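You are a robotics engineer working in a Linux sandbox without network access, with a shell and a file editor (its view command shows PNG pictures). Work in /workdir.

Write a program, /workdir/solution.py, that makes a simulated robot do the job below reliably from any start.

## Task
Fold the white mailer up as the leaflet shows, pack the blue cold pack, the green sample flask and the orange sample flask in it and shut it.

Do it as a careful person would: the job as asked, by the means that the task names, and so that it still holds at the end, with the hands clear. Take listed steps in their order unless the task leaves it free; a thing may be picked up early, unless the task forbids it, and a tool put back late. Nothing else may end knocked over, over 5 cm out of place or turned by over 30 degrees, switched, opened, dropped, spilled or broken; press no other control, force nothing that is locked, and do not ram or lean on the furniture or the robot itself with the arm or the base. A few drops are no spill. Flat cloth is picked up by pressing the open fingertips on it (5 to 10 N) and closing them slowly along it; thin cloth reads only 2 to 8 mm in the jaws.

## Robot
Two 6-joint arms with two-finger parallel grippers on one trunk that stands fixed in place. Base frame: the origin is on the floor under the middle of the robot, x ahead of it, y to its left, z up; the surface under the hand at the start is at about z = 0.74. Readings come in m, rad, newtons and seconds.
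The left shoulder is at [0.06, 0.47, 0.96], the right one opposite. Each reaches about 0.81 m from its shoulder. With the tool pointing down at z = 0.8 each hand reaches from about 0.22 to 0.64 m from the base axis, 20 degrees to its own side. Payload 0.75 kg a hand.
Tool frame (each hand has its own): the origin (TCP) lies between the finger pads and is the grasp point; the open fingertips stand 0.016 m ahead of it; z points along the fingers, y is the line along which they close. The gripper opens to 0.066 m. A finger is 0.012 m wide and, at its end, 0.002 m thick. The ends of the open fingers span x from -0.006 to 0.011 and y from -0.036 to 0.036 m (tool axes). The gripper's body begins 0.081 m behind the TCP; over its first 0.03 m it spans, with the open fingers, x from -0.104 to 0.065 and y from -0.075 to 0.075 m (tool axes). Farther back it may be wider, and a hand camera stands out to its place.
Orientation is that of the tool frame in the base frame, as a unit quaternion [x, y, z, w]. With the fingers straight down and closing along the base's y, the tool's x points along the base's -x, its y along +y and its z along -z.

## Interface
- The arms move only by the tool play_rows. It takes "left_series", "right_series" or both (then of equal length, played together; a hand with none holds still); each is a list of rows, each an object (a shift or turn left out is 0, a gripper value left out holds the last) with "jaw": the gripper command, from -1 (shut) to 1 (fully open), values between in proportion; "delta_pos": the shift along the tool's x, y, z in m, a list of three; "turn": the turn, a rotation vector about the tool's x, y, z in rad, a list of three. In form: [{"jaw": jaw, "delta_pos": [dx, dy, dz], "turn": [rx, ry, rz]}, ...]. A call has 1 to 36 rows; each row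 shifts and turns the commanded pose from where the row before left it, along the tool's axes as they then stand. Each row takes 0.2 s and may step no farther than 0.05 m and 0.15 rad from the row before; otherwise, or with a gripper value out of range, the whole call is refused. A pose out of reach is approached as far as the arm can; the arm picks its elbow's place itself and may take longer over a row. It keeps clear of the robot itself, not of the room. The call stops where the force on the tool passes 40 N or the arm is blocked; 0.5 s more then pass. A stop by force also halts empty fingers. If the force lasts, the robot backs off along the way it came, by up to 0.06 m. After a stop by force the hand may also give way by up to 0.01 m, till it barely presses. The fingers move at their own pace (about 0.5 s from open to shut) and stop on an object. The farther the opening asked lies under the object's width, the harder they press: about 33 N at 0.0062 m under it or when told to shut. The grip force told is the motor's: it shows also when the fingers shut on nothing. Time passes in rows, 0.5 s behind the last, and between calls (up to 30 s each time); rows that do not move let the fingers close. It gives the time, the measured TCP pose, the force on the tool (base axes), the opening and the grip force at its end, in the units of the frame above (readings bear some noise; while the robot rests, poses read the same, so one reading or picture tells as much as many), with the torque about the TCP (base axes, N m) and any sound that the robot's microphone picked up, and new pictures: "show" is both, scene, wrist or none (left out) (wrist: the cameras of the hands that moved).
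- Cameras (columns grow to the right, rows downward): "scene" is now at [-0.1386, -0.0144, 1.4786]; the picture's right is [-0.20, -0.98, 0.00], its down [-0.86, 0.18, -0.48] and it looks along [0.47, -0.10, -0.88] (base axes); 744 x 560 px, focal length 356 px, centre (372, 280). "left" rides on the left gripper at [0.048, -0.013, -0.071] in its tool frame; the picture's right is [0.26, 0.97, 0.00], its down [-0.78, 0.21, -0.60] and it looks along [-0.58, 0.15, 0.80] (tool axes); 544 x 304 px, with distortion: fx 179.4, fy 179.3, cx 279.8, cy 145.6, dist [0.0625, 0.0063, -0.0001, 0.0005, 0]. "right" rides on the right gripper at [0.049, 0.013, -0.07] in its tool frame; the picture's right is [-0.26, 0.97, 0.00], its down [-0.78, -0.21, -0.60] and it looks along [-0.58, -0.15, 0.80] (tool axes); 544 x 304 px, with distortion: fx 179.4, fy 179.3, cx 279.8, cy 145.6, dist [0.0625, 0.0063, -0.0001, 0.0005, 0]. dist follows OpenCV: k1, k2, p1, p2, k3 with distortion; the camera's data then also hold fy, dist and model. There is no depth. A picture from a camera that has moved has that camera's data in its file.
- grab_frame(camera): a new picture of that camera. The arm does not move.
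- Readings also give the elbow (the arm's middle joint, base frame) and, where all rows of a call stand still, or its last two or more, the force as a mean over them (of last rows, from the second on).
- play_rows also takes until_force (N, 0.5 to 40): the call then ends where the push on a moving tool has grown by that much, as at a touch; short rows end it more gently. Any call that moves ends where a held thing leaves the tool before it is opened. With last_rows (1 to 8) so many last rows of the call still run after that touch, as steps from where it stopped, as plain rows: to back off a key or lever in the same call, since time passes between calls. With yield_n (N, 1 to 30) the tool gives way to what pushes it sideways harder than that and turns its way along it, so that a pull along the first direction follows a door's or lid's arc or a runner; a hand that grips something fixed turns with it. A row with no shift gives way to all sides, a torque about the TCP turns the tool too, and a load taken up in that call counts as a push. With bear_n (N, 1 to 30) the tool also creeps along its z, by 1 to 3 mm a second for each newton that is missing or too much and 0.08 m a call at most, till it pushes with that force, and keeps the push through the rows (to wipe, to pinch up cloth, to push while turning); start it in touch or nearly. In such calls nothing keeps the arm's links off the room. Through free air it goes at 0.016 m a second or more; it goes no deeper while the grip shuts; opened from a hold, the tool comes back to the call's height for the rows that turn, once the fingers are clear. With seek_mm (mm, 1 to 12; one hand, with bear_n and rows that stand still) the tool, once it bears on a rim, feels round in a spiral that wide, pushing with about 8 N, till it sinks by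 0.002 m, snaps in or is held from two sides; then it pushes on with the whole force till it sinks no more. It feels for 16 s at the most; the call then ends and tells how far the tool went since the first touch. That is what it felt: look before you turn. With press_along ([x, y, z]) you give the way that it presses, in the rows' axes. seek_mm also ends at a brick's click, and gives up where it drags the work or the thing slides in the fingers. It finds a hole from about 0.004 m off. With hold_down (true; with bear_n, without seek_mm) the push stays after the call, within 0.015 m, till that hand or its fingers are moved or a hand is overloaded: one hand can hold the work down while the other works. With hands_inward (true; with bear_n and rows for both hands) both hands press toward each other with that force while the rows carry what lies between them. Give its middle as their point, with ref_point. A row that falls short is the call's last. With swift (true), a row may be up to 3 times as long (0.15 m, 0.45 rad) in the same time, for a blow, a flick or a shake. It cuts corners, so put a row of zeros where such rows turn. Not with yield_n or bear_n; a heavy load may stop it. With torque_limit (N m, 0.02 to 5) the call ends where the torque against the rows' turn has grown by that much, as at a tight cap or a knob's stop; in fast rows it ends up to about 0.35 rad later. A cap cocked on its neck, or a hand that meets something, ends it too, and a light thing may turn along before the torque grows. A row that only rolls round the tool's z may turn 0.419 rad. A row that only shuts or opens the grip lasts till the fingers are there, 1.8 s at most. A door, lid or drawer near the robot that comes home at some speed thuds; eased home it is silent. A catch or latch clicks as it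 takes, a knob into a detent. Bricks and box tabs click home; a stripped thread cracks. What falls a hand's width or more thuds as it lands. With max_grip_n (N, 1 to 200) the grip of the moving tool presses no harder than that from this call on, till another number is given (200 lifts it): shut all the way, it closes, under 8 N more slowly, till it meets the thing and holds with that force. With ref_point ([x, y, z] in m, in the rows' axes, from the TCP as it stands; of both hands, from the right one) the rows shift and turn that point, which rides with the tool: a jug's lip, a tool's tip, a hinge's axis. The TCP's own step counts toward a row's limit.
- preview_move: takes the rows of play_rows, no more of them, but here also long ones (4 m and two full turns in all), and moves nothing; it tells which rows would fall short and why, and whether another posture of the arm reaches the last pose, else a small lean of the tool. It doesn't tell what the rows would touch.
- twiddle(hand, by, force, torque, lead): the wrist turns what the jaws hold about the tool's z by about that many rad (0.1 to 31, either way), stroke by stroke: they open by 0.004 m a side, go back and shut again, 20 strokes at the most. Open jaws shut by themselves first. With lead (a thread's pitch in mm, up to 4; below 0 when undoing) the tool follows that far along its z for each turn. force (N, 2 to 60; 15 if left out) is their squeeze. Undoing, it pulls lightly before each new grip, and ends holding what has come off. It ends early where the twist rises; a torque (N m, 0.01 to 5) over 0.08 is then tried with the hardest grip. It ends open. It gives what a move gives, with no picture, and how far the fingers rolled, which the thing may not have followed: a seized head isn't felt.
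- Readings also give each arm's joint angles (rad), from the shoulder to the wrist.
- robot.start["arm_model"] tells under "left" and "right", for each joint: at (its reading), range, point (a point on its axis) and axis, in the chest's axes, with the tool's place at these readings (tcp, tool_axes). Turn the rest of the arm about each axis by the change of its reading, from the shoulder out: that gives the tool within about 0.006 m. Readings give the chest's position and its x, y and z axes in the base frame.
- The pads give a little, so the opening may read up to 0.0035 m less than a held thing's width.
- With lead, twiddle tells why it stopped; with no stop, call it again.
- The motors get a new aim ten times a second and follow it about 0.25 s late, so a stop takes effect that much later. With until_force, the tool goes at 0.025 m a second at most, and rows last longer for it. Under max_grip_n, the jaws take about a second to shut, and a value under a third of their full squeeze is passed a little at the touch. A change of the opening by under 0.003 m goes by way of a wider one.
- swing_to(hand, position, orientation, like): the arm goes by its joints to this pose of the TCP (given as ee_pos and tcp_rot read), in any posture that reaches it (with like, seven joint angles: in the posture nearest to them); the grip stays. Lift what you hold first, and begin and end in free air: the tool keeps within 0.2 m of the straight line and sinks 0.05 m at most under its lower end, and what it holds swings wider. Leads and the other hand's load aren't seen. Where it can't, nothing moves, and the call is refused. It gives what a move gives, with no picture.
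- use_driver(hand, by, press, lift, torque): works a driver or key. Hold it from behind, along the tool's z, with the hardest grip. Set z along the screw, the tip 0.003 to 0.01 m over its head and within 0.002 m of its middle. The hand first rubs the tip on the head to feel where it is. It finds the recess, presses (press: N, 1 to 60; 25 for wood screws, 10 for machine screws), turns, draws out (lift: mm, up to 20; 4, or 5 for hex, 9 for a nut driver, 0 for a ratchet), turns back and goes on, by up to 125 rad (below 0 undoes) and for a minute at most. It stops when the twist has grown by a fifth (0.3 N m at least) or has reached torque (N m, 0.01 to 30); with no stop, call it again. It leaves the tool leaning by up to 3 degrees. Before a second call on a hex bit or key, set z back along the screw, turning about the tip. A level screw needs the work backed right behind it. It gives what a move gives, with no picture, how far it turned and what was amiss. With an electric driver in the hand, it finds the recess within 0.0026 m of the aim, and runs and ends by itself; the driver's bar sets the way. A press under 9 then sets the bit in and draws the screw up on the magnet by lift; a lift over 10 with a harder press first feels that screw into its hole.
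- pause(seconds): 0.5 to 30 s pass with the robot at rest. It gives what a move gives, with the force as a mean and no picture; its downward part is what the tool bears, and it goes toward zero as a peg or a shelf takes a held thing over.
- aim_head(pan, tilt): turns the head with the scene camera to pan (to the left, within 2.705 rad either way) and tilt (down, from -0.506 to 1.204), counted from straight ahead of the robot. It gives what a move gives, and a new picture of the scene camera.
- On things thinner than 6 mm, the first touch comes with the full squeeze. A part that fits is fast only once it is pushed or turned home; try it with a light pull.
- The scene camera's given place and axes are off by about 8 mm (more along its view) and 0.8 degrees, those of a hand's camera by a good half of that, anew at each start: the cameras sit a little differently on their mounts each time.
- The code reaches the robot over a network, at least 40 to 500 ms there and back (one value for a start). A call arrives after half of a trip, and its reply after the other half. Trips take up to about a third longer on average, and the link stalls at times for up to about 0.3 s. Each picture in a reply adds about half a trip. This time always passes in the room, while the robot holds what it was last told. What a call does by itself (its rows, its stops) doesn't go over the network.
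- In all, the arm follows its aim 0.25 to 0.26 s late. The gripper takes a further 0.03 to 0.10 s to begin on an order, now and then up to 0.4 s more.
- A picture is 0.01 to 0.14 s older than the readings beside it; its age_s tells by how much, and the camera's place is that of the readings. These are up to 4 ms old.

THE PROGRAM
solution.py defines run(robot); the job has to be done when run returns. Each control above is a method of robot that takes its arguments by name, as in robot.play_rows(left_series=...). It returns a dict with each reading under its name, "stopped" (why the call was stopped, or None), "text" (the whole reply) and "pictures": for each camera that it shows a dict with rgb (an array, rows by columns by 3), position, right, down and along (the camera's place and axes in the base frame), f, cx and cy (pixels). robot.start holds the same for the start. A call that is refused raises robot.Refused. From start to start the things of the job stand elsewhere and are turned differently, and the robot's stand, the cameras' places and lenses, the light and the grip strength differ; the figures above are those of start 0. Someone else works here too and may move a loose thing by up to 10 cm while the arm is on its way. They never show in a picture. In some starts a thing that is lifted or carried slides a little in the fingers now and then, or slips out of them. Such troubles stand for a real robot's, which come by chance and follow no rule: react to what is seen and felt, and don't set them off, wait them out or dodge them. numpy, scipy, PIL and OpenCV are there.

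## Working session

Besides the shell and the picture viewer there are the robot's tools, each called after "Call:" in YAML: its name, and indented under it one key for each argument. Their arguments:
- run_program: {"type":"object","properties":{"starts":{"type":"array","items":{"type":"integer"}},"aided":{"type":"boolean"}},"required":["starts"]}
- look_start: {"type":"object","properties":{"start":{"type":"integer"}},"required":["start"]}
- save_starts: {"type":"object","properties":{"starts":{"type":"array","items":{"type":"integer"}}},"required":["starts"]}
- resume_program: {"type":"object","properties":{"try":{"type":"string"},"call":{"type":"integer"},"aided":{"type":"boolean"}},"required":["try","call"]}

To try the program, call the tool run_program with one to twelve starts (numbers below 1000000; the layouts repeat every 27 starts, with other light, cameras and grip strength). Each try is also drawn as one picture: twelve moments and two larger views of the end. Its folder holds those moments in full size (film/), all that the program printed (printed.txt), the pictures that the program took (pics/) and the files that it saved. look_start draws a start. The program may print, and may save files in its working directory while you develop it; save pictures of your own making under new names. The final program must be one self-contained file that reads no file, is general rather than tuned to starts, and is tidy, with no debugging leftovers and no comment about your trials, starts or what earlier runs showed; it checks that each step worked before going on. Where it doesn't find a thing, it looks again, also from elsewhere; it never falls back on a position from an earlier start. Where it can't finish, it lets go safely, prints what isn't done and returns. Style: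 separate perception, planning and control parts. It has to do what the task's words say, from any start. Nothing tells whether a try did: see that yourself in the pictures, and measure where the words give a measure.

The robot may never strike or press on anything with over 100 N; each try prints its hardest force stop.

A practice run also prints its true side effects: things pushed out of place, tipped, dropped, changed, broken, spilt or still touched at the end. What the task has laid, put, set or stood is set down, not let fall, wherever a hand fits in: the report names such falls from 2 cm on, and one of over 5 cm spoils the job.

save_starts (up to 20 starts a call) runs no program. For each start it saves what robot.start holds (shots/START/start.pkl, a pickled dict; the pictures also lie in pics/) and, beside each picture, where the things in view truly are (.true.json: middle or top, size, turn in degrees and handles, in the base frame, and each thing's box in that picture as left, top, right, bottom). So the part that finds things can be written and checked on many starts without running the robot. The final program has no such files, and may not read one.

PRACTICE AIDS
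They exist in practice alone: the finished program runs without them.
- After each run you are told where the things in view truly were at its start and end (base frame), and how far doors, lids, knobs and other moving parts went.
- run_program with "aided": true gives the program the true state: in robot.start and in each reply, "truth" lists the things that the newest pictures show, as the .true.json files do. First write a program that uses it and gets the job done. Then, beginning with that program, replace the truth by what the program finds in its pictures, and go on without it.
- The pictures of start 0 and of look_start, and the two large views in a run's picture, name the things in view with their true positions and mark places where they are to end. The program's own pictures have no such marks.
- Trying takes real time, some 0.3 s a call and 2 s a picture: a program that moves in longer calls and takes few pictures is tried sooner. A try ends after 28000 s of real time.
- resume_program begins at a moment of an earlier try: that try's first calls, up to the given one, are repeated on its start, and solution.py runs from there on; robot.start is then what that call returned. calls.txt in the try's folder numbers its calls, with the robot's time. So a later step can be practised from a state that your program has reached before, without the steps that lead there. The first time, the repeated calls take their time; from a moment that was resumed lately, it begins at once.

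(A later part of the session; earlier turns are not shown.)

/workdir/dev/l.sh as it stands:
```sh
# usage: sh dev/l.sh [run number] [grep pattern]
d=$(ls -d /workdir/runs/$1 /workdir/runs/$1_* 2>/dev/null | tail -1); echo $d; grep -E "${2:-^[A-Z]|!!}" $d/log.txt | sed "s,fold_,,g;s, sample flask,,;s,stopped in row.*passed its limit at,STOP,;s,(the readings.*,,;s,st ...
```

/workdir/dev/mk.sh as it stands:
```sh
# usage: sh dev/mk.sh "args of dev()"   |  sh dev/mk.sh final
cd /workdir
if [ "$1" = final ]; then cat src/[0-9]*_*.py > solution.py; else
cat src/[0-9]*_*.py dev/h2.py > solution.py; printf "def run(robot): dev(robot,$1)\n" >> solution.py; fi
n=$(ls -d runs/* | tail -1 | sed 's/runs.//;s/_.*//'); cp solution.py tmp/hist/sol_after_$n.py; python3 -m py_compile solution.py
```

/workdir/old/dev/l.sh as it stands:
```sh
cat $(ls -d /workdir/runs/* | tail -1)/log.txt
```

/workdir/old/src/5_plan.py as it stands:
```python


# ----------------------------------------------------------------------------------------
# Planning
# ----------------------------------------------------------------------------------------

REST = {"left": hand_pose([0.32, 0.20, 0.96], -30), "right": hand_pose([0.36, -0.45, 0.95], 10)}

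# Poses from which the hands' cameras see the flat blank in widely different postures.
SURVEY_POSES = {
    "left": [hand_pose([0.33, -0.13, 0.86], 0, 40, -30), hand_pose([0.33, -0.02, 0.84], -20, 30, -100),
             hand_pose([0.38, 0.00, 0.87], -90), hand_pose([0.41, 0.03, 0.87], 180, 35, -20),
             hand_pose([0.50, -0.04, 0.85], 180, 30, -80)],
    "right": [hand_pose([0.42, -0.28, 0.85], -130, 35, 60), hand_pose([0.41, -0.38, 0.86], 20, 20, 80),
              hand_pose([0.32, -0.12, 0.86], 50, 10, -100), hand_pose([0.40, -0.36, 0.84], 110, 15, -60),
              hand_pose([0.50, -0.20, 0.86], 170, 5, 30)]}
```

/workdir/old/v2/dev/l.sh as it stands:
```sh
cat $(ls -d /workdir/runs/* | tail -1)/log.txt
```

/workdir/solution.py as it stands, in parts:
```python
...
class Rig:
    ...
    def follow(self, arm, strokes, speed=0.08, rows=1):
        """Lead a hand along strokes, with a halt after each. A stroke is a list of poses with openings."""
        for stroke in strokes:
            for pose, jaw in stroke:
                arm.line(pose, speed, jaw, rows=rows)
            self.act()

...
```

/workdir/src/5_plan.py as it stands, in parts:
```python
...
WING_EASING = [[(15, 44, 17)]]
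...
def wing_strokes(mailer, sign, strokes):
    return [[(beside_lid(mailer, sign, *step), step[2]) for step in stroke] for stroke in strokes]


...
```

```bash
cd /workdir && ls && grep -n "WING_EASING" src/*.py && grep -n -B8 -A14 "sets too far in" src/6_job.py && wc -l src/*.py
```

```text
__pycache__
dev
old
pics
runs
shots
solution.py
src
start0
tmp
src/5_plan.py:235:WING_EASING = [[(15, 44, 17)]]
src/6_job.py:775:            self.rig.follow(arm, wing_strokes(self.mailer, sign, WING_EASING))
766-                self.let_go(arm, 0.09)
767-            self.travel(arm, shifted(beside_lid(self.mailer, sign, *WING_SWEEP[0][0]), 0.02 * Z), SHUT)
768-            self.look({"lid": 3})
769-            self.rig.follow(arm, wing_strokes(self.mailer, sign, WING_SWEEP))
770-            self.rig.follow(arm, wing_strokes(self.mailer, sign, WING_CREASE), 0.04)
771-            arm.holds = f"the {side} wing"
772-            self.expect({f"{side} wing": 172})
773-            self.check_grip(arm, 4.5, 12)
774:            # A wing that is held flat for long sets too far in.
775-            self.rig.follow(arm, wing_strokes(self.mailer, sign, WING_EASING))
776-        for side in ("right", "left"):
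777-            arm = self.arms[side]
778-            self.rig.follow(arm, wing_strokes(self.mailer, SIDES[side], WING_RELEASE), 0.06)
779-            arm.holds = None
780-            self.expect({f"{side} wing": 100})
781-            arm.shift(0.04 * SIDES[side] * Y)
782-            self.rig.move()
783-
784-    def shut(self):
785-        left, right = self.left, self.right
786-        self.loose = ["lid", "flap"]
787-        if self.mailer.folds["lid"] < 62:
788-            self.tuck_flap()
   118 src/0_head.py
   171 src/1_model.py
   205 src/2a_percept.py
   205 src/2b_track.py
    99 src/3_kin.py
   261 src/4_ctrl.py
   398 src/5_plan.py
   844 src/6_job.py
  2301 total
```

```bash
cd /workdir && for r in runs/116_*; do echo "== $r"; sh dev/l.sh $(basename $r) '^T|!!' 170 | head -8; done
```

```text
== runs/116_start62
/workdir/runs/116_start62
 #184 leftW>lockW L9 [-11 91 28] e[-1 4 11] F[-3 4 0] w8.7  !! stopped in row 5 (left hand): the held thing left the tool; the commanded pose is now the measured one
 #188 leftW>lockW L12 [-8 87 23] e[2 0 6] F[0 2 8] w9.6  !! heard: click, click
 #261 rightW>lockW R12 [-7 -90 26] e[3 -3 9] F[-2 -4 20] w9.5  !! heard: click, click
T #392 TROUBLE wings>check_grip: the right hand has no proper hold of the right wing
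T #427 TROUBLE wings>check_grip: the right hand has no proper hold of the right wing
T #462 TROUBLE wings>check_grip: the right hand has no proper hold of the right wing
T #497 TROUBLE wings>check_grip: the right hand has no proper hold of the right wing
== runs/116_start64
/workdir/runs/116_start64
 #68 take_handle>bend_left_end L3 [-5 212 9] e[-5 -1 -12] F[2 -1 1] w66.1 R3 [16 -21 2] e[1 -1 -1] F[-3 -2 2] w65.8  !! STOP 40 N 
T #68 TROUBLE take_handle>bend_left_end: a move was STOP 40 N 
 #219 leftW>lockW L12 [-7 88 35] e[3 1 18] F[-6 15 21] w9.2  !! heard: click, click
 #298 rightW>lockW R12 [-9 -90 18] e[1 -3 1] F[2 -2 6] w10.0  !! heard: click, click
 #351 pack>set_in R20 [0 -25 13] e[-1 -1 7] F[-2 -2 0] w54.5  !! TOUCH
 #352 pack>set_in R2 [1 -24 12] e[0 0 6] F[-1 0 -2] w54.5  !! TOUCH
T #432 TROUBLE wings>check_grip: the right hand has no proper hold of the right wing
== runs/116_start65
/workdir/runs/116_start65
 #126 front R5 [-98 -59 94] e[-27 -1 8] F[-1 2 4] w65.9  !! right (row 3: the arm would meet the robot's body; short by 0.008 m and 0.0 rad)
 #189 leftW>lockW L9 [-9 90 19] e[1 3 2] F[-6 12 8] w9.7  !! heard: click, click
 #267 rightW>lockW R12 [-8 -90 17] e[2 -3 0] F[2 0 9] w9.7  !! heard: click, click
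 #347 pack>set_in R20 [3 32 13] e[2 1 7] F[0 -1 1] w44.4  !! TOUCH
 #348 pack>set_in R2 [3 32 13] e[2 1 7] F[0 -1 1] w44.4  !! TOUCH
 #402 wings R3 [71 -43 126] e[1 1 0] F[-2 -1 0] w0.0  !! stopped in row 3 (left hand): the held thing left the tool; the commanded pose is now the measured one
T #404 TROUBLE wings>check_grip: the right hand has no proper hold of the right wing
== runs/116_start67
/workdir/runs/116_start67
 #197 leftW>lockW L9 [-8 89 20] e[2 2 3] F[-5 13 9] w9.6  !! heard: click, click
 #269 rightW>lockW R12 [-9 -90 17] e[1 -3 0] F[1 0 6] w9.7  !! heard: click, click
 #324 pack>set_in R20 [1 -25 12] e[0 -1 6] F[3 1 -2] w54.5  !! TOUCH
 #325 pack>set_in R2 [1 -25 10] e[0 -1 4] F[-2 0 -1] w54.5  !! TOUCH
 #402 wings R3 [70 -43 126] e[0 1 0] F[-3 0 0] w21.7  !! stopped in row 2 (left hand): the held thing left the tool; the commanded pose is now the measured one
T #405 TROUBLE wings>check_grip: the right hand has no proper hold of the right wing
 #440 wings R3 [70 -43 124] e[-1 1 -2] F[2 1 0] w0.1  !! stopped in row 3 (left hand): the held thing left the tool; the commanded pose is now the measured one
== runs/116_start69
/workdir/runs/116_start69
 #130 front R5 [-99 -60 94] e[-28 -2 8] F[-1 2 5] w65.5  !! right (row 3: the arm would meet the robot's body; short by 0.008 m and 0.0 rad)
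 #196 leftW>lockW L5 [-9 88 33] e[1 1 -6] F[1 -1 -6] w17.4  !! heard: click, click
 #270 rightW>lockW R12 [-7 -90 23] e[3 -3 6] F[-1 -4 17] w9.4  !! heard: click, click
 #321 pack>set_in R20 [1 -23 9] e[0 1 3] F[1 0 2] w54.5  !! TOUCH
 #322 pack>set_in R1 [1 -23 9] e[0 1 3] F[-2 0 0] w54.5  !! TOUCH
 #347 set_in>travel R29 [20 249 66] e[32 84 24] F[-8 -12 1] w8.2  !! stopped in row 12 (right hand): the held thing left the tool; the commanded pose is now the measured 
T #347 TROUBLE pack>set_in>travel: a move was stopped in row 12 (right hand): the held thing left the tool; the commanded pose is now the measured one
== runs/116_start70
/workdir/runs/116_start70
 #122 front R5 [-97 -59 90] e[-26 -1 4] F[-1 2 4] w65.9  !! right (row 3: the arm would meet the robot's body; short by 0.005 m and 0.0 rad)
 #187 leftW>lockW L9 [-9 89 20] e[1 2 3] F[-4 10 8] w9.7  !! heard: click, click
 #267 rightW>lockW R12 [-8 -91 20] e[2 -4 3] F[-1 -4 16] w9.5  !! heard: click, click
 #326 pack>set_in R20 [3 -23 13] e[2 1 7] F[3 1 0] w54.5  !! TOUCH
 #327 pack>set_in R2 [4 -23 13] e[3 1 7] F[1 2 0] w54.5  !! TOUCH
T #413 TROUBLE wings>check_grip: the right hand has no proper hold of the right wing
T #448 TROUBLE wings>check_grip: the right hand has no proper hold of the right wing
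== runs/116_start72
/workdir/runs/116_start72
 #68 take_handle>bend_left_end L3 [-4 212 8] e[-4 -1 -13] F[3 -5 0] w66.0 R3 [19 -21 2] e[4 -1 -1] F[1 0 2] w66.2  !! STOP 40 N 
T #68 TROUBLE take_handle>bend_left_end: a move was STOP 40 N 
 #149 front R5 [-99 -59 91] e[-28 -1 5] F[-1 2 3] w66.0  !! right (row 3: the arm would meet the robot's body; short by 0.005 m and 0.0 rad)
 #216 leftW>lockW L12 [-9 89 19] e[1 2 2] F[-5 12 7] w9.8  !! heard: click, click
 #289 rightW>lockW R12 [-9 -91 26] e[1 -4 9] F[-2 -5 25] w8.7  !! heard: click, click
 #348 pack>set_in R20 [3 -22 13] e[2 2 7] F[2 1 0] w54.4  !! TOUCH
 #349 pack>set_in R2 [3 -22 13] e[2 2 7] F[0 0 0] w54.4  !! TOUCH
== runs/116_start73
/workdir/runs/116_start73
 #198 leftW>lockW L12 [-6 89 22] e[4 2 5] F[-5 12 10] w9.4  !! heard: click, click
 #271 rightW>lockW R12 [-7 -89 17] e[3 -2 0] F[3 -1 7] w10.0  !! heard: click, click
 #328 pack>set_in R20 [5 -23 15] e[4 1 9] F[3 1 -2] w54.7  !! TOUCH
 #329 pack>set_in R2 [4 -23 15] e[3 1 9] F[2 2 -2] w54.7  !! TOUCH
T #413 TROUBLE wings>check_grip: the right hand has no proper hold of the right wing
T #448 TROUBLE wings>check_grip: the right hand has no proper hold of the right wing
T #483 TROUBLE wings>check_grip: the right hand has no proper hold of the right wing
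== runs/116_start75
/workdir/runs/116_start75
 #122 front R5 [-97 -59 90] e[-26 -1 4] F[-1 2 4] w66.1  !! right (row 3: the arm would meet the robot's body; short by 0.004 m and 0.0 rad)
 #187 leftW>lockW L12 [-6 87 30] e[4 0 13] F[0 1 15] w9.3  !! heard: click, click
 #258 rightW>lockW R9 [-10 -92 15] e[0 -5 -2] F[1 -2 7] w9.8  !! heard: click, click
 #337 pack>set_in R20 [1 33 8] e[0 2 2] F[2 1 -3] w44.4  !! TOUCH
T #392 TROUBLE wings>check_grip: the right hand has no proper hold of the right wing
T #427 TROUBLE wings>check_grip: the right hand has no proper hold of the right wing
T #462 TROUBLE wings>check_grip: the right hand has no proper hold of the right wing
== runs/116_start76
/workdir/runs/116_start76
 #128 front R5 [-97 -60 95] e[-26 -2 9] F[-1 2 4] w65.8  !! right (row 3: the arm would meet the robot's body; short by 0.009 m and 0.0 rad)
 #193 leftW>lockW L9 [-9 90 18] e[1 3 1] F[-6 15 7] w9.8  !! heard: click, click
 #269 rightW>lockW R12 [-9 -89 17] e[1 -2 0] F[1 0 8] w9.9  !! heard: click, click
 #325 pack>set_in R20 [-1 -24 11] e[-2 0 5] F[-1 0 -1] w54.4  !! TOUCH
 #326 pack>set_in R2 [-1 -24 11] e[-2 0 5] F[-1 -2 0] w54.4  !! TOUCH
 #350 set_in>travel R26 [11 247 71] e[23 82 29] F[-8 -12 0] w14.1  !! stopped in row 9 (right hand): the held thing left the tool; the commanded pose is now the measured 
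T #350 TROUBLE pack>set_in>travel: a move was stopped in row 9 (right hand): the held thing left the tool; the commanded pose is now the measured one
== runs/116_start78
/workdir/runs/116_start78
 #182 leftW>lockW L9 [-4 90 22] e[6 3 5] F[-5 15 9] w9.8  !! heard: click, click
 #255 rightW>lockW R12 [-10 -89 17] e[0 -2 0] F[1 0 7] w10.1  !! heard: click, click
 #310 pack>set_in R20 [2 -22 14] e[1 2 8] F[-4 -1 1] w54.6  !! TOUCH
 #311 pack>set_in R2 [3 -22 14] e[2 2 8] F[0 0 1] w54.6  !! TOUCH
T #401 TROUBLE wings>check_grip: the right hand has no proper hold of the right wing
T #436 TROUBLE wings>check_grip: the right hand has no proper hold of the right wing
 #470 wings R3 [69 -43 124] e[-1 1 -2] F[0 1 0] w22.1  !! stopped in row 2 (left hand): the held thing left the tool; the commanded pose is now the measured one
== runs/116_start80
/workdir/runs/116_start80
 #203 leftW>lockW L12 [-7 88 31] e[3 1 14] F[-1 6 17] w9.3  !! heard: click, click
 #276 rightW>lockW R12 [-6 -90 19] e[4 -3 2] F[0 -3 9] w10.0  !! heard: click, click
 #329 pack>set_in R20 [1 -24 11] e[0 0 5] F[1 2 0] w54.6  !! TOUCH
 #330 pack>set_in R2 [1 -24 11] e[0 0 5] F[0 0 2] w54.6  !! TOUCH
 #357 pack>set_in R20 [2 31 11] e[1 0 5] F[1 1 2] w44.3  !! TOUCH
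 #358 pack>set_in R2 [3 31 11] e[2 0 5] F[0 -1 0] w44.3  !! TOUCH
T #410 TROUBLE wings>check_grip: the right hand has no proper hold of the right wing
```

```bash
cd /workdir && python3 - <<'E'
import re
p='src/6_job.py'; s=open(p).read()
s=s.replace("""            # A wing that is held flat for long sets too far in.
            self.rig.follow(arm, wing_strokes(self.mailer, sign, WING_EASING))
""","")
open(p,'w').write(s)
p='src/5_plan.py'; s=open(p).read()
s=s.replace("WING_EASING = [[(15, 44, 17)]]\n","")
open(p,'w').write(s)
E
sh dev/mk.sh final && diff solution.py tmp/final_v1.py && echo SAME
awk '/step 8/,/step 10/' runs/116_start69/log.txt | cut -c1-200 | head -90
```

```text
SAME
S ck#326 t579 real 546 step 8: pack the green sample flask
L #327 t579 pack>bring_box (337 -277 -0.5) err (1 0 0.5) mis 0.002 |
I #328 green ['scene'] (588 -0 270.0) true (584 -2 -82.5) 0
  route confirm>travel right legs 3 lack 0 ends [27, 40] 0.2s
 #329 confirm>travel R28 [226 256 69] e[-1 -3 -9] F[-9 -7 3] w66.3 
I #330 green ['right'] (581 2 278.5) true (584 -2 -82.5) 0
 #331 pick_up>drag R2 [242 279 22] e[0 -2 -4] F[-11 -10 4] w28.0 
 #332 pick_up>drag R1 [242 280 22] e[0 -1 -4] F[13 10 -5] w28.0 
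 #333 pick_up>drag R1 [241 281 22] e[-1 0 -4] F[15 13 -7] w28.0 
 #334 pick_up>drag R1 [240 280 24] e[-2 -1 -2] F[11 10 -6] w28.0 
 #335 pick_up>drag R3 [241 281 21] e[-1 0 3] F[-10 -8 6] w27.8 
 #336 pick_up>drag R17 [40 254 80] e[-1 -3 2] F[1 -1 -6] w28.1 
  route rest>travel right legs 3 lack 0 ends [40, 40] 0.1s
 #337 rest>travel R19 [22 -173 212] e[-3 0 2] F[0 0 4] w65.9 
I #338 green ['scene'] (413 -21 276.2) true (415 -21 -82.5) 0
  route confirm>travel right legs 3 lack 0 ends [40, 20] 0.1s
 #339 confirm>travel R20 [74 229 82] e[-4 2 4] F[2 3 4] w65.9 
I #340 green ['right'] (412 -17 278.7) true (415 -21 -82.5) 0
 #341 pack>pick_up R3 [75 257 29] e[2 -3 1] F[-10 -13 2] w65.9 
 #342 pack>pick_up R1 [75 260 29] e[2 0 1] F[-10 -14 2] w65.9 
 #343 pack>pick_up R1 [73 261 29] e[0 1 1] F[5 6 1] w65.9 
 #344 pack>pick_up R2 [71 259 3] e[-2 -1 -2] F[-11 -14 3] w65.9 
 #345 pick_up>pinch R2 [72 260 1] e[-1 0 -4] F[0 0 1] w44.3 
L #346 t616 pack>set_in (337 -277 -0.6) err (1 0 0.4) mis 0.011 0.011 |
  route set_in>travel right legs 2 lack 0 ends [40, 22] 0.1s
 #347 set_in>travel R29 [20 249 66] e[32 84 24] F[-8 -12 1] w8.2  !! stopped in row 12 (right hand): the held thing left the tool; the commanded pose is now the measured one
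T #347 TROUBLE pack>set_in>travel: a move was stopped in row 12 (right hand): the held thing left the tool; the commanded pose is now the measured one
 #348 stand_clear>let_go L4 [-24 479 278] e[0 0 -2] F[1 -2 -4] w65.6 
 #349 rest>travel L3 [-23 478 218] e[-2 1 -2] F[1 0 3] w65.6 
 #350 stand_clear>let_go R4 [20 248 117] e[0 -1 -9] F[0 0 -4] w24.9 
  route rest>travel right legs 3 lack 4 ends [29, 40] 0.1s
 #351 rest>travel R19 [20 -172 206] e[-5 1 -4] F[1 -1 3] w65.5 
L #352 t630  (338 -277 -0.5) err (2 0 0.5) lid=-6/-6 mis 0.001 |
L #353 t630 pack>bring_box (338 -277 -0.4) err (3 0 0.5) mis 0.001 |
  route is_packed>travel right legs 3 lack 0 ends [40, 30] 0.2s
 #354 is_packed>travel R27 [-7 21 125] e[-2 1 0] F[2 -1 4] w65.5 
I #356 green ['scene'] (379 -38 269.8) true (377 -37 -79.5) 0
  route confirm>travel right legs 3 lack 0 ends [30, 13] 0.2s
 #357 confirm>travel R19 [39 206 73] e[0 -3 -5] F[-8 -10 2] w65.5 
I #358 green ['right'] (375 -34 280.1) true (377 -37 -79.5) 0
 #359 pack>pick_up R3 [33 243 24] e[-2 0 -4] F[-7 -10 2] w65.5 
 #360 pack>pick_up R1 [34 245 25] e[-1 2 -3] F[10 13 -4] w65.5 
 #361 pack>pick_up R1 [34 243 27] e[-1 0 -1] F[8 14 -5] w65.5 
 #362 pack>pick_up R2 [35 243 9] e[0 0 4] F[-2 -1 3] w65.5 
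 #363 pick_up>pinch R2 [36 243 9] e[1 0 4] F[3 5 4] w44.4 
L #364 t652 pack>set_in (337 -277 -0.0) err (1 0 1.0) mis 0.0 |
  route set_in>travel right legs 2 lack 0 ends [40, 23] 0.1s
 #365 set_in>travel R29 [-11 165 46] e[1 0 4] F[5 9 -6] w44.4 
L #366 t659 pack>set_in (335 -278 0.3) err (-0 -0 1.3) mis 0.003 |
 #367 pack>set_in R11 [-2 32 106] e[0 1 2] F[7 5 -3] w44.4 
 #368 pack>set_in R1 [-2 31 105] e[0 0 1] F[1 -1 2] w44.4 
 #369 pack>set_in R20 [2 32 12] e[1 1 6] F[0 0 1] w44.4  !! stopped in row 20 (right hand): the force on the tool changed by as much as was asked; the commanded pose now 
 #370 pack>set_in R2 [2 32 12] e[1 1 6] F[-1 0 -1] w44.4  !! stopped in row 2 (right hand): the force on the tool changed by as much as was asked; the commanded pose now l
 #371 pack>set_in R7 [0 31 107] e[-1 0 -3] F[-1 0 -5] w51.2 
 #372 is_packed>travel R2 [-6 20 123] e[-1 0 -2] F[6 5 -2] w66.1 
S ck#374 t677 real 610 step 9: pack the orange sample flask
L #375 t677 pack>bring_box (337 -277 -0.4) err (1 0 0.6) mis 0.005 |
 #376 take_wall>travel R4 [-14 -87 106] e[-2 3 1] F[7 4 -3] w40.2 
L #377 t679 pack>bring_box>take_wall (338 -277 -0.4) err (3 0 0.3) mis 0.002 |
 #378 bring_box>take_wall R4 [-13 -88 49] e[-1 2 1] F[1 2 3] w40.2 
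 #379 take_wall>pinch R2 [-13 -89 48] e[-1 1 0] F[-1 1 3] w8.7 
 #380 bring_box>slide_by_wall R14 [9 103 48] e[0 -5 0] F[-6 -9 7] w8.7 
L #381 t687 pack>bring_box>slide_by_wall (361 -85 -0.2) err (-0 1 0.2) mis 0.007 0.007 |
 #382 bring_box>let_go R5 [-15 -88 124] e[-3 -3 -4] F[0 -1 -5] w33.8 
I #383 orange ['scene'] (465 -468 250.0) true (463 -469 -108.5) 0
  route confirm>travel right legs 2 lack 0 ends [38, 40] 0.0s
 #384 confirm>travel R19 [93 -411 76] e[-3 0 -2] F[-6 1 1] w65.8 
I #385 orange ['right'] (464 -466 251.9) true (463 -469 -108.5) 0
 #386 pack>pick_up R2 [101 -380 28] e[-4 1 0] F[-7 -1 3] w65.8 
 #387 pack>pick_up R1 [106 -380 26] e[1 1 -2] F[-4 0 2] w65.8 
 #388 pack>pick_up R1 [104 -382 27] e[-1 -1 -1] F[3 1 -4] w65.8 
 #389 pack>pick_up R2 [104 -382 6] e[-1 -1 1] F[1 1 3] w65.8 
 #390 pick_up>pinch R2 [104 -382 5] e[-1 -1 0] F[1 0 4] w44.3 
L #391 t702 pack>set_in (361 -85 -0.2) err (-0 -0 0.3) mis 0.004 |
  route set_in>travel right legs 2 lack 0 ends [40, 23] 0.1s
 #392 set_in>travel R36 [-10 -187 47] e[2 -22 5] F[-5 -5 2] w44.3 
 #393 set_in>travel R2 [-12 -169 41] e[0 -4 -1] F[-6 -6 2] w44.3 
L #394 t713 pack>set_in (361 -85 0.1) err (-0 0 0.5) mis 0.006 |
 #395 pack>set_in R12 [-3 -29 99] e[-1 -6 -5] F[-6 -8 0] w44.3 
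 #396 pack>set_in R1 [-2 -23 103] e[0 0 -1] F[-3 -5 -2] w44.3 
 #397 pack>set_in R17 [4 -21 26] e[3 2 3] F[-2 -1 7] w44.3 
 #398 pack>set_in R7 [4 -22 107] e[3 1 -3] F[0 0 -6] w51.3 
 #399 is_packed>travel R3 [-4 21 125] e[1 1 0] F[-8 -10 -1] w66.1 
S ck#401 t728 real 647 step 10: fold the lid's wings
```

```bash
cd /workdir && cat src/6_job.py | sed -n 1,430p
```

```text
# ----------------------------------------------------------------------------------------
# The job
# ----------------------------------------------------------------------------------------

FRONT_WALL = "the upright front wall"
FINISHED_WALL = {"outer": 90, "top": 89, "inner": 90, "front ear": 90, "back ear": 90}


def of_side(side, values):
    return {f"{side} {crease}": value for crease, value in values.items()}


class Bench:
    """What is known of the table, and the skills that all steps of the job share."""

    def __init__(self, robot):
        self.rig = Rig(robot)
        self.arms = self.rig.arms
        self.left, self.right = self.arms["left"], self.arms["right"]
        self.mailer, self.last_seen, self.tracker, self.palettes = None, None, None, {}

    @property
    def place(self):
        return self.mailer.place

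    def bodies(self):
        return self.left.parts() + self.right.parts()

    def expect(self, folds=(), place=None):
        self.mailer = self.mailer.with_folds(dict(folds)).at(self.place if place is None else place)

    def look(self, doubts=(), slack=6):
        """Find the mailer's place and the folds in doubt. It may also be as it was last seen, or lie farther off."""
        doubts, view, bodies = dict(doubts), self.rig.view("scene"), self.bodies()

        def fit(guess, slack, widening=1):
            spreads = {"place": slack, **{crease: widening * doubt for crease, doubt in doubts.items()}}
            seen, misfit = self.tracker.locate(view, bodies, guess, spreads)
            return misfit, guess.with_folds({crease: seen.folds[crease] for crease in doubts}).at(seen.place)

        first, others = fit(self.mailer, slack), []
        if first[0] > 0.006:
            others.append(fit(self.last_seen.at(self.place), slack))
        if min(misfit for misfit, _ in (first, *others)) > 0.03:
            rough = fit(fit(self.mailer, 45, 1.5)[1], 15, 1.5)[1]
            others.append(fit(rough, 6))
        if min(misfit for misfit, _ in (first, *others)) > 0.045:
            sprung = self.mailer.with_folds({crease: self.mailer.folds[crease] / 2 for crease in doubts})
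            roughs = self.tracker.search(view, bodies, (self.mailer, sprung))
            others += [fit(fit(rough, 15, 1.5)[1], 6) for rough in roughs]
        misfit, seen = min([first, *(other for other in others if other[0] < first[0] / 2)], key=lambda fit: fit[0])
        require(misfit < 0.2, "the mailer does not look as it should")
        self.mailer = self.last_seen = seen

    def space(self, arm, jaw):
        return Space(arm, self.right if arm is self.left else self.left, self.mailer, jaw)

    def travel(self, arm, pose, jaw=None, within=None):
        """Bring a hand to a pose through free air."""
        for q in self.space(arm, max(arm.width, jaw or 0)).route(pose):
            arm.swing(q, jaw)
        arm.wait()
        self.rig.move(within)

    def rest(self, *arms):
        for arm in arms:
            if np.linalg.norm(gap(arm.goal, REST[arm.hand])) > 0.02:
                self.travel(arm, REST[arm.hand], OPEN)

    def views(self, arms):
        """Views of the table by camera: from the head, and then from elsewhere with the given free hands."""
        yield "scene", self.rig.view("scene")
        self.rest(*arms)
        yield "scene", self.rig.view("scene")
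        for arm in arms:
            for pose in LOOKOUTS[arm.hand]:
                if self.space(arm, OPEN).room(pose) > Space.WANTED:
                    self.travel(arm, pose, OPEN)
                    yield arm.hand, self.rig.view(arm.hand)
            self.rest(arm)

    def find(self, item):
        """Where an item lies on the table."""
        for camera, view in self.views([arm for arm in self.arms.values() if not arm.holds]):
            place = spot_item(view, self.palettes[camera], item)
            if place is not None:
                return place
        raise Trouble(f"{item.name} is not to be seen")

    def confirm(self, arm, item, place, pose):
        """Look at an item from close above the pose meant for it. Gives its place or None, and if it is as expected."""
        self.travel(arm, shifted(pose, 0.06 * Z + 0.03 * unit(pose[:3, 0] * [1, 1, 0])), OPEN)
        near = spot_item(self.rig.view(arm.hand), self.palettes[arm.hand], item)
        return near, near is not None and np.linalg.norm((near - place)[:2]) < 0.02

    def pinch(self, arm, what, thinnest=1.0, thickest=5.0, force=FULL_GRIP):
        arm.wait(2, SHUT)
        self.rig.act(max_grip_n=force)
        arm.holds = what
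        self.check_grip(arm, thinnest, thickest)

    def check_grip(self, arm, thinnest=1.0, thickest=5.0):
        require(thinnest < arm.width < thickest, f"the {arm.hand} hand has no proper hold of {arm.holds}")

    def let_go(self, arm, back=0.06):
        """Ease off, open the jaws a little and draw the fingers back."""
        arm.bear(NONE).wait(1, min(arm.width + 25, OPEN))
        arm.holds, arm.pushing_point = None, TIP
        for way in (-arm.goal[:3, 2], Z):
            if arm.chain.joints(shifted(arm.goal, back * way), arm.goal_q)[1] < MM:
                arm.shift(back * way)
                break
        self.rig.act(max_grip_n=FULL_GRIP)

    def stand_clear(self, *arms):
        """Have some hands let go, whatever state they are in, and bring them to rest; those with a hold go last."""
        for arm in self.arms.values():
            arm.drop_rows()
        groups = [arm for arm in arms if not arm.holds], [arm for arm in arms if arm.holds]
        for step, arm in [job for group in groups for job in itertools.product((self.let_go, self.rest), group)]:
            for _ in range(2):
                try:
                    step(arm)
                    break
                except Trouble:
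                    arm.drop_rows()


class Job(Bench):
    """The steps of the job. Each takes the holds that it needs, so that it can be begun afresh."""

    def __init__(self, robot):
        super().__init__(robot)
        self.loose, self.handled = [], []

    def steps(self):
        return [("find the flat mailer", self.survey),
                ("make room for the folding", self.make_room),
                ("take hold of the blank", self.take_handle),
                ("fold up the back wall", self.fold_back),
                ("fold up the front wall", self.fold_front),
                ("fold the left wall over its ears", self.fold_left_wall),
                ("fold the right wall over its ears", self.fold_right_wall),
                *((f"pack {item.name}", lambda item=item: self.pack(item)) for item in ITEMS),
                ("fold the lid's wings", self.fold_wings),
                ("tuck the flap in and shut the lid", self.shut)]

    def attempt(self, step):
        """Do a step, beginning afresh after trouble. Returns the last trouble if it never worked."""
        for tries in range(5):
            try:
                if tries and self.tracker:
                    self.look({crease: 20 for crease in self.loose}, slack=15)
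                return step()
            except (Trouble, ArithmeticError, ValueError, cv2.error) as trouble:
                complaint = trouble
                propping = tries < 3 and self.right.holds == FRONT_WALL and 1 < self.right.width < 5
                self.stand_clear(*([self.left] if propping else self.arms.values()))
        return complaint

    def run(self):
        steps = self.steps()
        for index, (_, step) in enumerate(steps):
            complaint = self.attempt(step)
            if complaint:
                print(f"Stopped, since {complaint}. Not done:", "; ".join(name for name, _ in steps[index:]))
                return
        print("The mailer is folded, packed and shut.")

    def survey(self):
        """Find the flat blank, and true up the arms and the scene camera against it."""
        rig, self.mailer, self.tracker = self.rig, None, None
        self.rest(self.left, self.right)
        sightings = (spot_blank(view) for _, view in self.views([self.right]))
        place = next((place for place, match in sightings if match > 0.45), None)
        require(place is not None, "the flat mailer is not to be seen")
        self.rest(self.right)
        view = rig.view("scene")
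        survey = Survey({hand: arm.chain for hand, arm in self.arms.items()}, rig.mounts, view.pose, place)
        survey.add("scene", None, *sight_on_blank(view, place, (6, 4, 3, 2, 2))[:2])
        for arm in self.arms.values():
            sights = []
            for pose in SURVEY_POSES[arm.hand]:
                self.travel(arm, pose)
                view = rig.view(arm.hand)
                view.pose, knowledge, count = sight_on_blank(view, survey.place, (25, 25, 16, 16, 10, 6, 4, 3, 3))
                if count > 70:
                    sights.append((count, Palette(view, Mailer(survey.place))))
                    survey.add(arm.hand, arm.q, view.pose, knowledge)
            require(len(sights) > 2, f"the {arm.hand} hand's camera does not find the flat mailer")
            self.palettes[arm.hand] = max(sights, key=lambda sight: sight[0])[1]
            self.rest(arm)
        rig.scene_pose, self.mailer = survey.scene_pose, Mailer(survey.place)
        view = rig.view("scene")
        self.palettes["scene"] = Palette(view, self.mailer)
        tracker = Tracker(view, self.bodies(), self.palettes["scene"], self.mailer)
        seen, misfit = tracker.locate(view, self.bodies(), self.mailer, {})
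        require(misfit < 0.05 and close_to(seen.place, self.place, 5, 2), "the flat mailer has been moved")
        self.tracker, self.last_seen = tracker, self.mailer

    def drag(self, item, to, enough, place=None):
        """Draw an item along the table under two fingertips till enough(place) holds. Returns its place."""
        for _ in range(6):
            place = self.find(item) if place is None else place
            if enough(place):
                return place
            for arm in sorted(self.arms.values(), key=lambda arm: np.linalg.norm(place[:2] - arm.chain.shoulder[:2])):
                poses = self.space(arm, 28).drag(place[:2], np.array(to))
                if poses:
                    break
            require(poses, f"{item.name} lies out of reach")
            self.rest(self.right if arm is self.left else self.left)
            near, as_expected = self.confirm(arm, item, place, poses[0])
            if as_expected:
                first = shifted(poses[0], (near - place) * [1, 1, 0])
                arm.line(shifted(first, 8 * MM * Z), jaw=28)
                self.rig.move(within=4)
                self.rig.press(arm.line(first, 0.04).bear(-4 * Z), 8)
                arm.line(poses[1], 0.08).bear(NONE).shift(0.06 * Z)
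                self.rig.act()
            place = None if as_expected else near
            self.rest(arm)
        raise Trouble(f"{item.name} would not be drawn aside")

    def make_room(self):
        for item in ITEMS:
            self.drag(item, PARKING[item], lambda place: np.linalg.norm(place[:2] - PARKING[item]) < 0.015
                      or not in_the_way(item, place, self.mailer))

    def press_on(self, arm, press, force):
        touch = pressing(arm.chain.shoulder, self.place, 3, *press)
        arm.line(shifted(touch, 12 * MM * Z)).line(touch, 0.05)
        self.rig.press(arm.bear(-8 * Z, rows=2), force)

    def draw_along(self, to, presses):
        """Draw the mailer along the table under fingertips that press on it, and stay on it."""
        presses = {self.arms[hand]: press for hand, press in presses.items()}
        self.look()
        above = 60 + self.mailer.folds["floor"]
        for arm, press in presses.items():
            self.travel(arm, pressing(arm.chain.shoulder, self.place, above, *press), press[2])
        self.look()
        for arm, press in presses.items():
            self.press_on(arm, press, 10)
        self.expect({"floor": 0})
        aim = self.place
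        for _ in range(4):
            if close_to(self.place, to, 13, 3.5):
                return
            aim = aim + to - self.place
            for arm, press in presses.items():
                arm.line(pressing(arm.chain.shoulder, aim, 3, *press), rows=8)
            self.rig.act()
            self.expect(place=(self.place + 3 * np.array(to)) / 4)
            self.look(slack=15)
        require(close_to(self.place, to, 30, 8), "the mailer does not follow the fingers")

    def bring_blank(self):
        """Both hands draw the flat blank into place, and the right one holds it down there."""
        self.draw_along(BACK_PLACE, ON_FLAT_BLANK)
        self.press_on(self.right.bear(NONE).shift(12 * MM * Z), ON_FLAT_BLANK["right"], 17)
        self.right.holds = "the blank's floor"
        self.left.bear(NONE).shift(0.04 * Z)
        self.rig.act()
        self.look()

    def feel_table(self, pose, force):
        """Set the left hand's outer fingertip down on the table. Returns the height that it reads there."""
        left = self.left
        left.line(shifted(pose, 6 * MM * Z))
        self.rig.move(within=3)
        left.pushing_point = fingertip(1)
        self.rig.press(left.line(pose, 0.04).bear(-4 * Z), force, 2.5)
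        return (carry(left.pose, fingertip(1))[2] - TABLE) / MM

    def bend_left_end(self):
        """Bend the blank's left end up by friction on its edge, while the right hand pushes the other way."""
        left, right, place = self.left, self.right, self.place
        inward, hold, beyond = axis(place, -Y), right.push, 0
        self.travel(left, at_left_end(place, 0, 6.5, 40), OPEN)
        floor = self.feel_table(at_left_end(place, 0, 6.5, 0), 9)
        left.line(at_left_end(place, 0, 0, floor), 0.015, push=left.push + 6 * inward)
        right.bear(hold - 3 * inward, rows=3)
        self.rig.act()
        for start, end, force, lift in ((0, 12, 6.5, 1.5), (12, 32, 5.5, 3), (32, 48, 3, 3), (48, 58, 1, 2)):
            along = bent_end(place, start).pose("left inner")[:3, 1]
            beyond += np.clip(carry(left.pose - left.goal, fingertip(1)) @ along / MM, -6, 4)
            for fold in between(start, end, 3):
                push = bent_end(place, fold).pose("left inner")[:3, :3] @ [0, -force, lift]
                left.line(at_left_end(place, fold, beyond, floor), push=push)
            right.bear(hold - 5.5 * inward)
            self.rig.act()
            if left.tip[2] > TABLE + 55 * MM:
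                break
        left.line(at_left_end(place, fold, beyond + 15, floor), push=NONE, rows=2)
        right.bear(hold)
        self.rig.act()
        self.expect({"left inner": 12})
        self.look({"left inner": 10}, slack=10)
        require(self.end_rise() > 7, "the blank's end has slipped off the finger")

    def end_rise(self):
        return sum(self.mailer.folds[crease] for crease in HANDLE_FOLDS)

    def take_handle(self):
        """Get a finger under the blank's left end and pinch it."""
        left = self.left
        if left.holds == "the blank's end":
            return
        self.loose += HANDLE_FOLDS
        if self.end_rise() > 7:
            if self.place[2] > 9:
                self.draw_along(BACK_PLACE, ON_BOTH_ENDS)
                self.stand_clear(left, self.right)
                self.look()
            self.travel(left, under_left_end(self.place, 265, 50, 28), OPEN)
        else:
            self.expect(dict.fromkeys(HANDLE_FOLDS, 0))
            self.bring_blank()
            self.bend_left_end()
        place, inward = self.place, axis(self.place, -Y)
        floor = self.feel_table(under_left_end(place, 257, 0, 28), 8)
        for pose, push in ((under_left_end(place, 246, floor, 28), left.push + 3 * inward),
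                           (under_left_end(place, 243, 12, 36), 2 * inward), (handle_grip(place, 42), inward)):
            left.line(pose, 0.04, push=push)
            self.rig.act()
        left.pushing_point = TIP
        require(left.miss() < 10 * MM, "the finger did not get under the blank's end")
        self.pinch(left.wait(1, 33).bear(NONE), "the blank's end")
        self.expect({**HANDLE_FOLDS, "floor": 0})
        if self.right.holds:
            self.let_go(self.right, 0.08)
        left.line(handle_grip(place))

    def slide_by_handle(self, to):
        self.left.line(shifted(handle_grip(to), 4 * MM * Z), 0.08, push=NONE).line(handle_grip(to))
        self.rig.act()
        self.check_grip(self.left)
        self.expect(place=to)
        self.look(dict.fromkeys(HANDLE_FOLDS, 10), slack=10)
        require(close_to(self.place, to, 25, 9), "the blank has slipped in the fingers")

    def get_under_flat_lid(self):
        """Tip the flat blank by its handle, to get the right hand's fingers under the lid."""
        left, right = self.left, self.right
        self.take_handle()
        self.slide_by_handle(BACK_PLACE)
        self.travel(right, shifted(under_lid(self.place, 15, 110), 0.04 * Z), SHUT)
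        left.line(tipped(BACK_PLACE, -134, -16) @ handle_grip(BACK_PLACE), 0.08)
        self.rig.act()
        self.check_grip(left, 1, 9)
        right.line(under_lid(self.place, 15, 60)).line(under_lid(self.place, 15))
        self.rig.move()
        left.line(tipped(BACK_PLACE, -134, -5) @ handle_grip(BACK_PLACE), 0.06)
        self.rig.act()
        self.let_go(left, 0.045)
        self.expect({"left outer": 0, "left top": 3, "left inner": 22, "back": 12})

    def get_under_raised_lid(self):
        """Bring the right hand's fingers under the lid from the side. Returns the fold at which they meet it."""
        fold = np.clip(self.mailer.folds["back"] - 9, 15, 85)
        self.travel(self.right, under_lid(self.place, fold, 110), SHUT)
        self.right.line(under_lid(self.place, fold))
        self.rig.move()
        return fold

    def crease_back(self):
        """Bend the back crease with the floor pressed down. The fingers stay under the lid, lest the blank tip back."""
        left, right, flat = self.left, self.right, self.mailer.folds["back"] < 18
        if flat:
            self.get_under_flat_lid()
        else:
            self.draw_along(BACK_PLACE, ON_BOTH_ENDS)
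            self.let_go(left)
        self.loose = [*HANDLE_FOLDS, "floor", "back", "lid"]
        self.travel(left, on_floor(self.place, 55), OPEN)
        self.rig.press(left.line(on_floor(self.place, 3), 0.05).bear(-8 * Z, rows=2), 17)
        left.holds = "the blank's floor"
        if not flat:
            self.let_go(right)
        self.look({"back": 6, "left inner": 12}, slack=10)
        fold = 15 if flat else self.get_under_raised_lid()
        self.expect({"back": 40})
        self.rig.follow(right, lid_sweep(self.place, fold, 94) + lid_sweep(self.place, 94, 34, 1), 0.15)
        left.bear(NONE).shift(0.05 * Z + 0.03 * Y)
        left.holds = None
        self.rig.act()
        self.look({"back": 10, "lid": 4}, slack=10)
        require(self.mailer.folds["back"] > 28, "the back crease has not been bent")

    def fold_back(self):
        left, right = self.left, self.right
        unsteady = self.mailer.folds["back"] < 55 or self.mailer.folds["floor"] > 8
        if unsteady:
            self.crease_back()
        self.take_handle()
        if unsteady:
            right.line(under_lid(BACK_PLACE, 30), rows=3)
        self.slide_by_handle(BACK_PLACE)
        fold = 30 if unsteady else self.get_under_raised_lid()
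        left.line(handle_grip(BACK_PLACE), 0.08, push=-5 * Z)
        self.rig.act()
        self.rig.follow(right, lid_sweep(self.place, fold, 100), 0.15)
        self.expect({"back": 93, "lid": 7})
        held = self.mailer
        self.look({"back": 12, "lid": 8}, slack=10)
        if not close_to(self.place, held.place, 30, 3):
            # The blank's right end hangs on the finger, and only seems to be turned.
            self.mailer = held
        self.overbend_back()
        self.expect({"back": 90, "lid": -5, "left back ear": -30, "right back ear": -30})
        self.look({"back": 10, "lid": 4, "left back ear": 8, "right back ear": 8}, slack=12)
        require(self.mailer.folds["back"] > 84.5, "the back wall does not stay up")

    def overbend_back(self):
        """Press the back wall far down over the floor, since its crease springs back by a third."""
        right, place = self.right, self.place
        self.rig.follow(right, [[(on_back_wall(place, fold), SHUT) for fold in (115, 128, 142)]], 0.15)
        for _ in range(10):
            more = np.clip(0.85 * (25 - right.force[2]), -12, 16) * right.goal[:3, 2]
            right.bear(right.push + more, rows=2).wait(2)
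            self.rig.act()
            if right.tip[2] < TABLE + 25 * MM:
                break
        right.bear(NONE, rows=2)
        self.rig.follow(right, [[(on_back_wall(place, fold), SHUT) for fold in (128, 110, 90, 75)]], 0.15)

    def fold_front(self):
```

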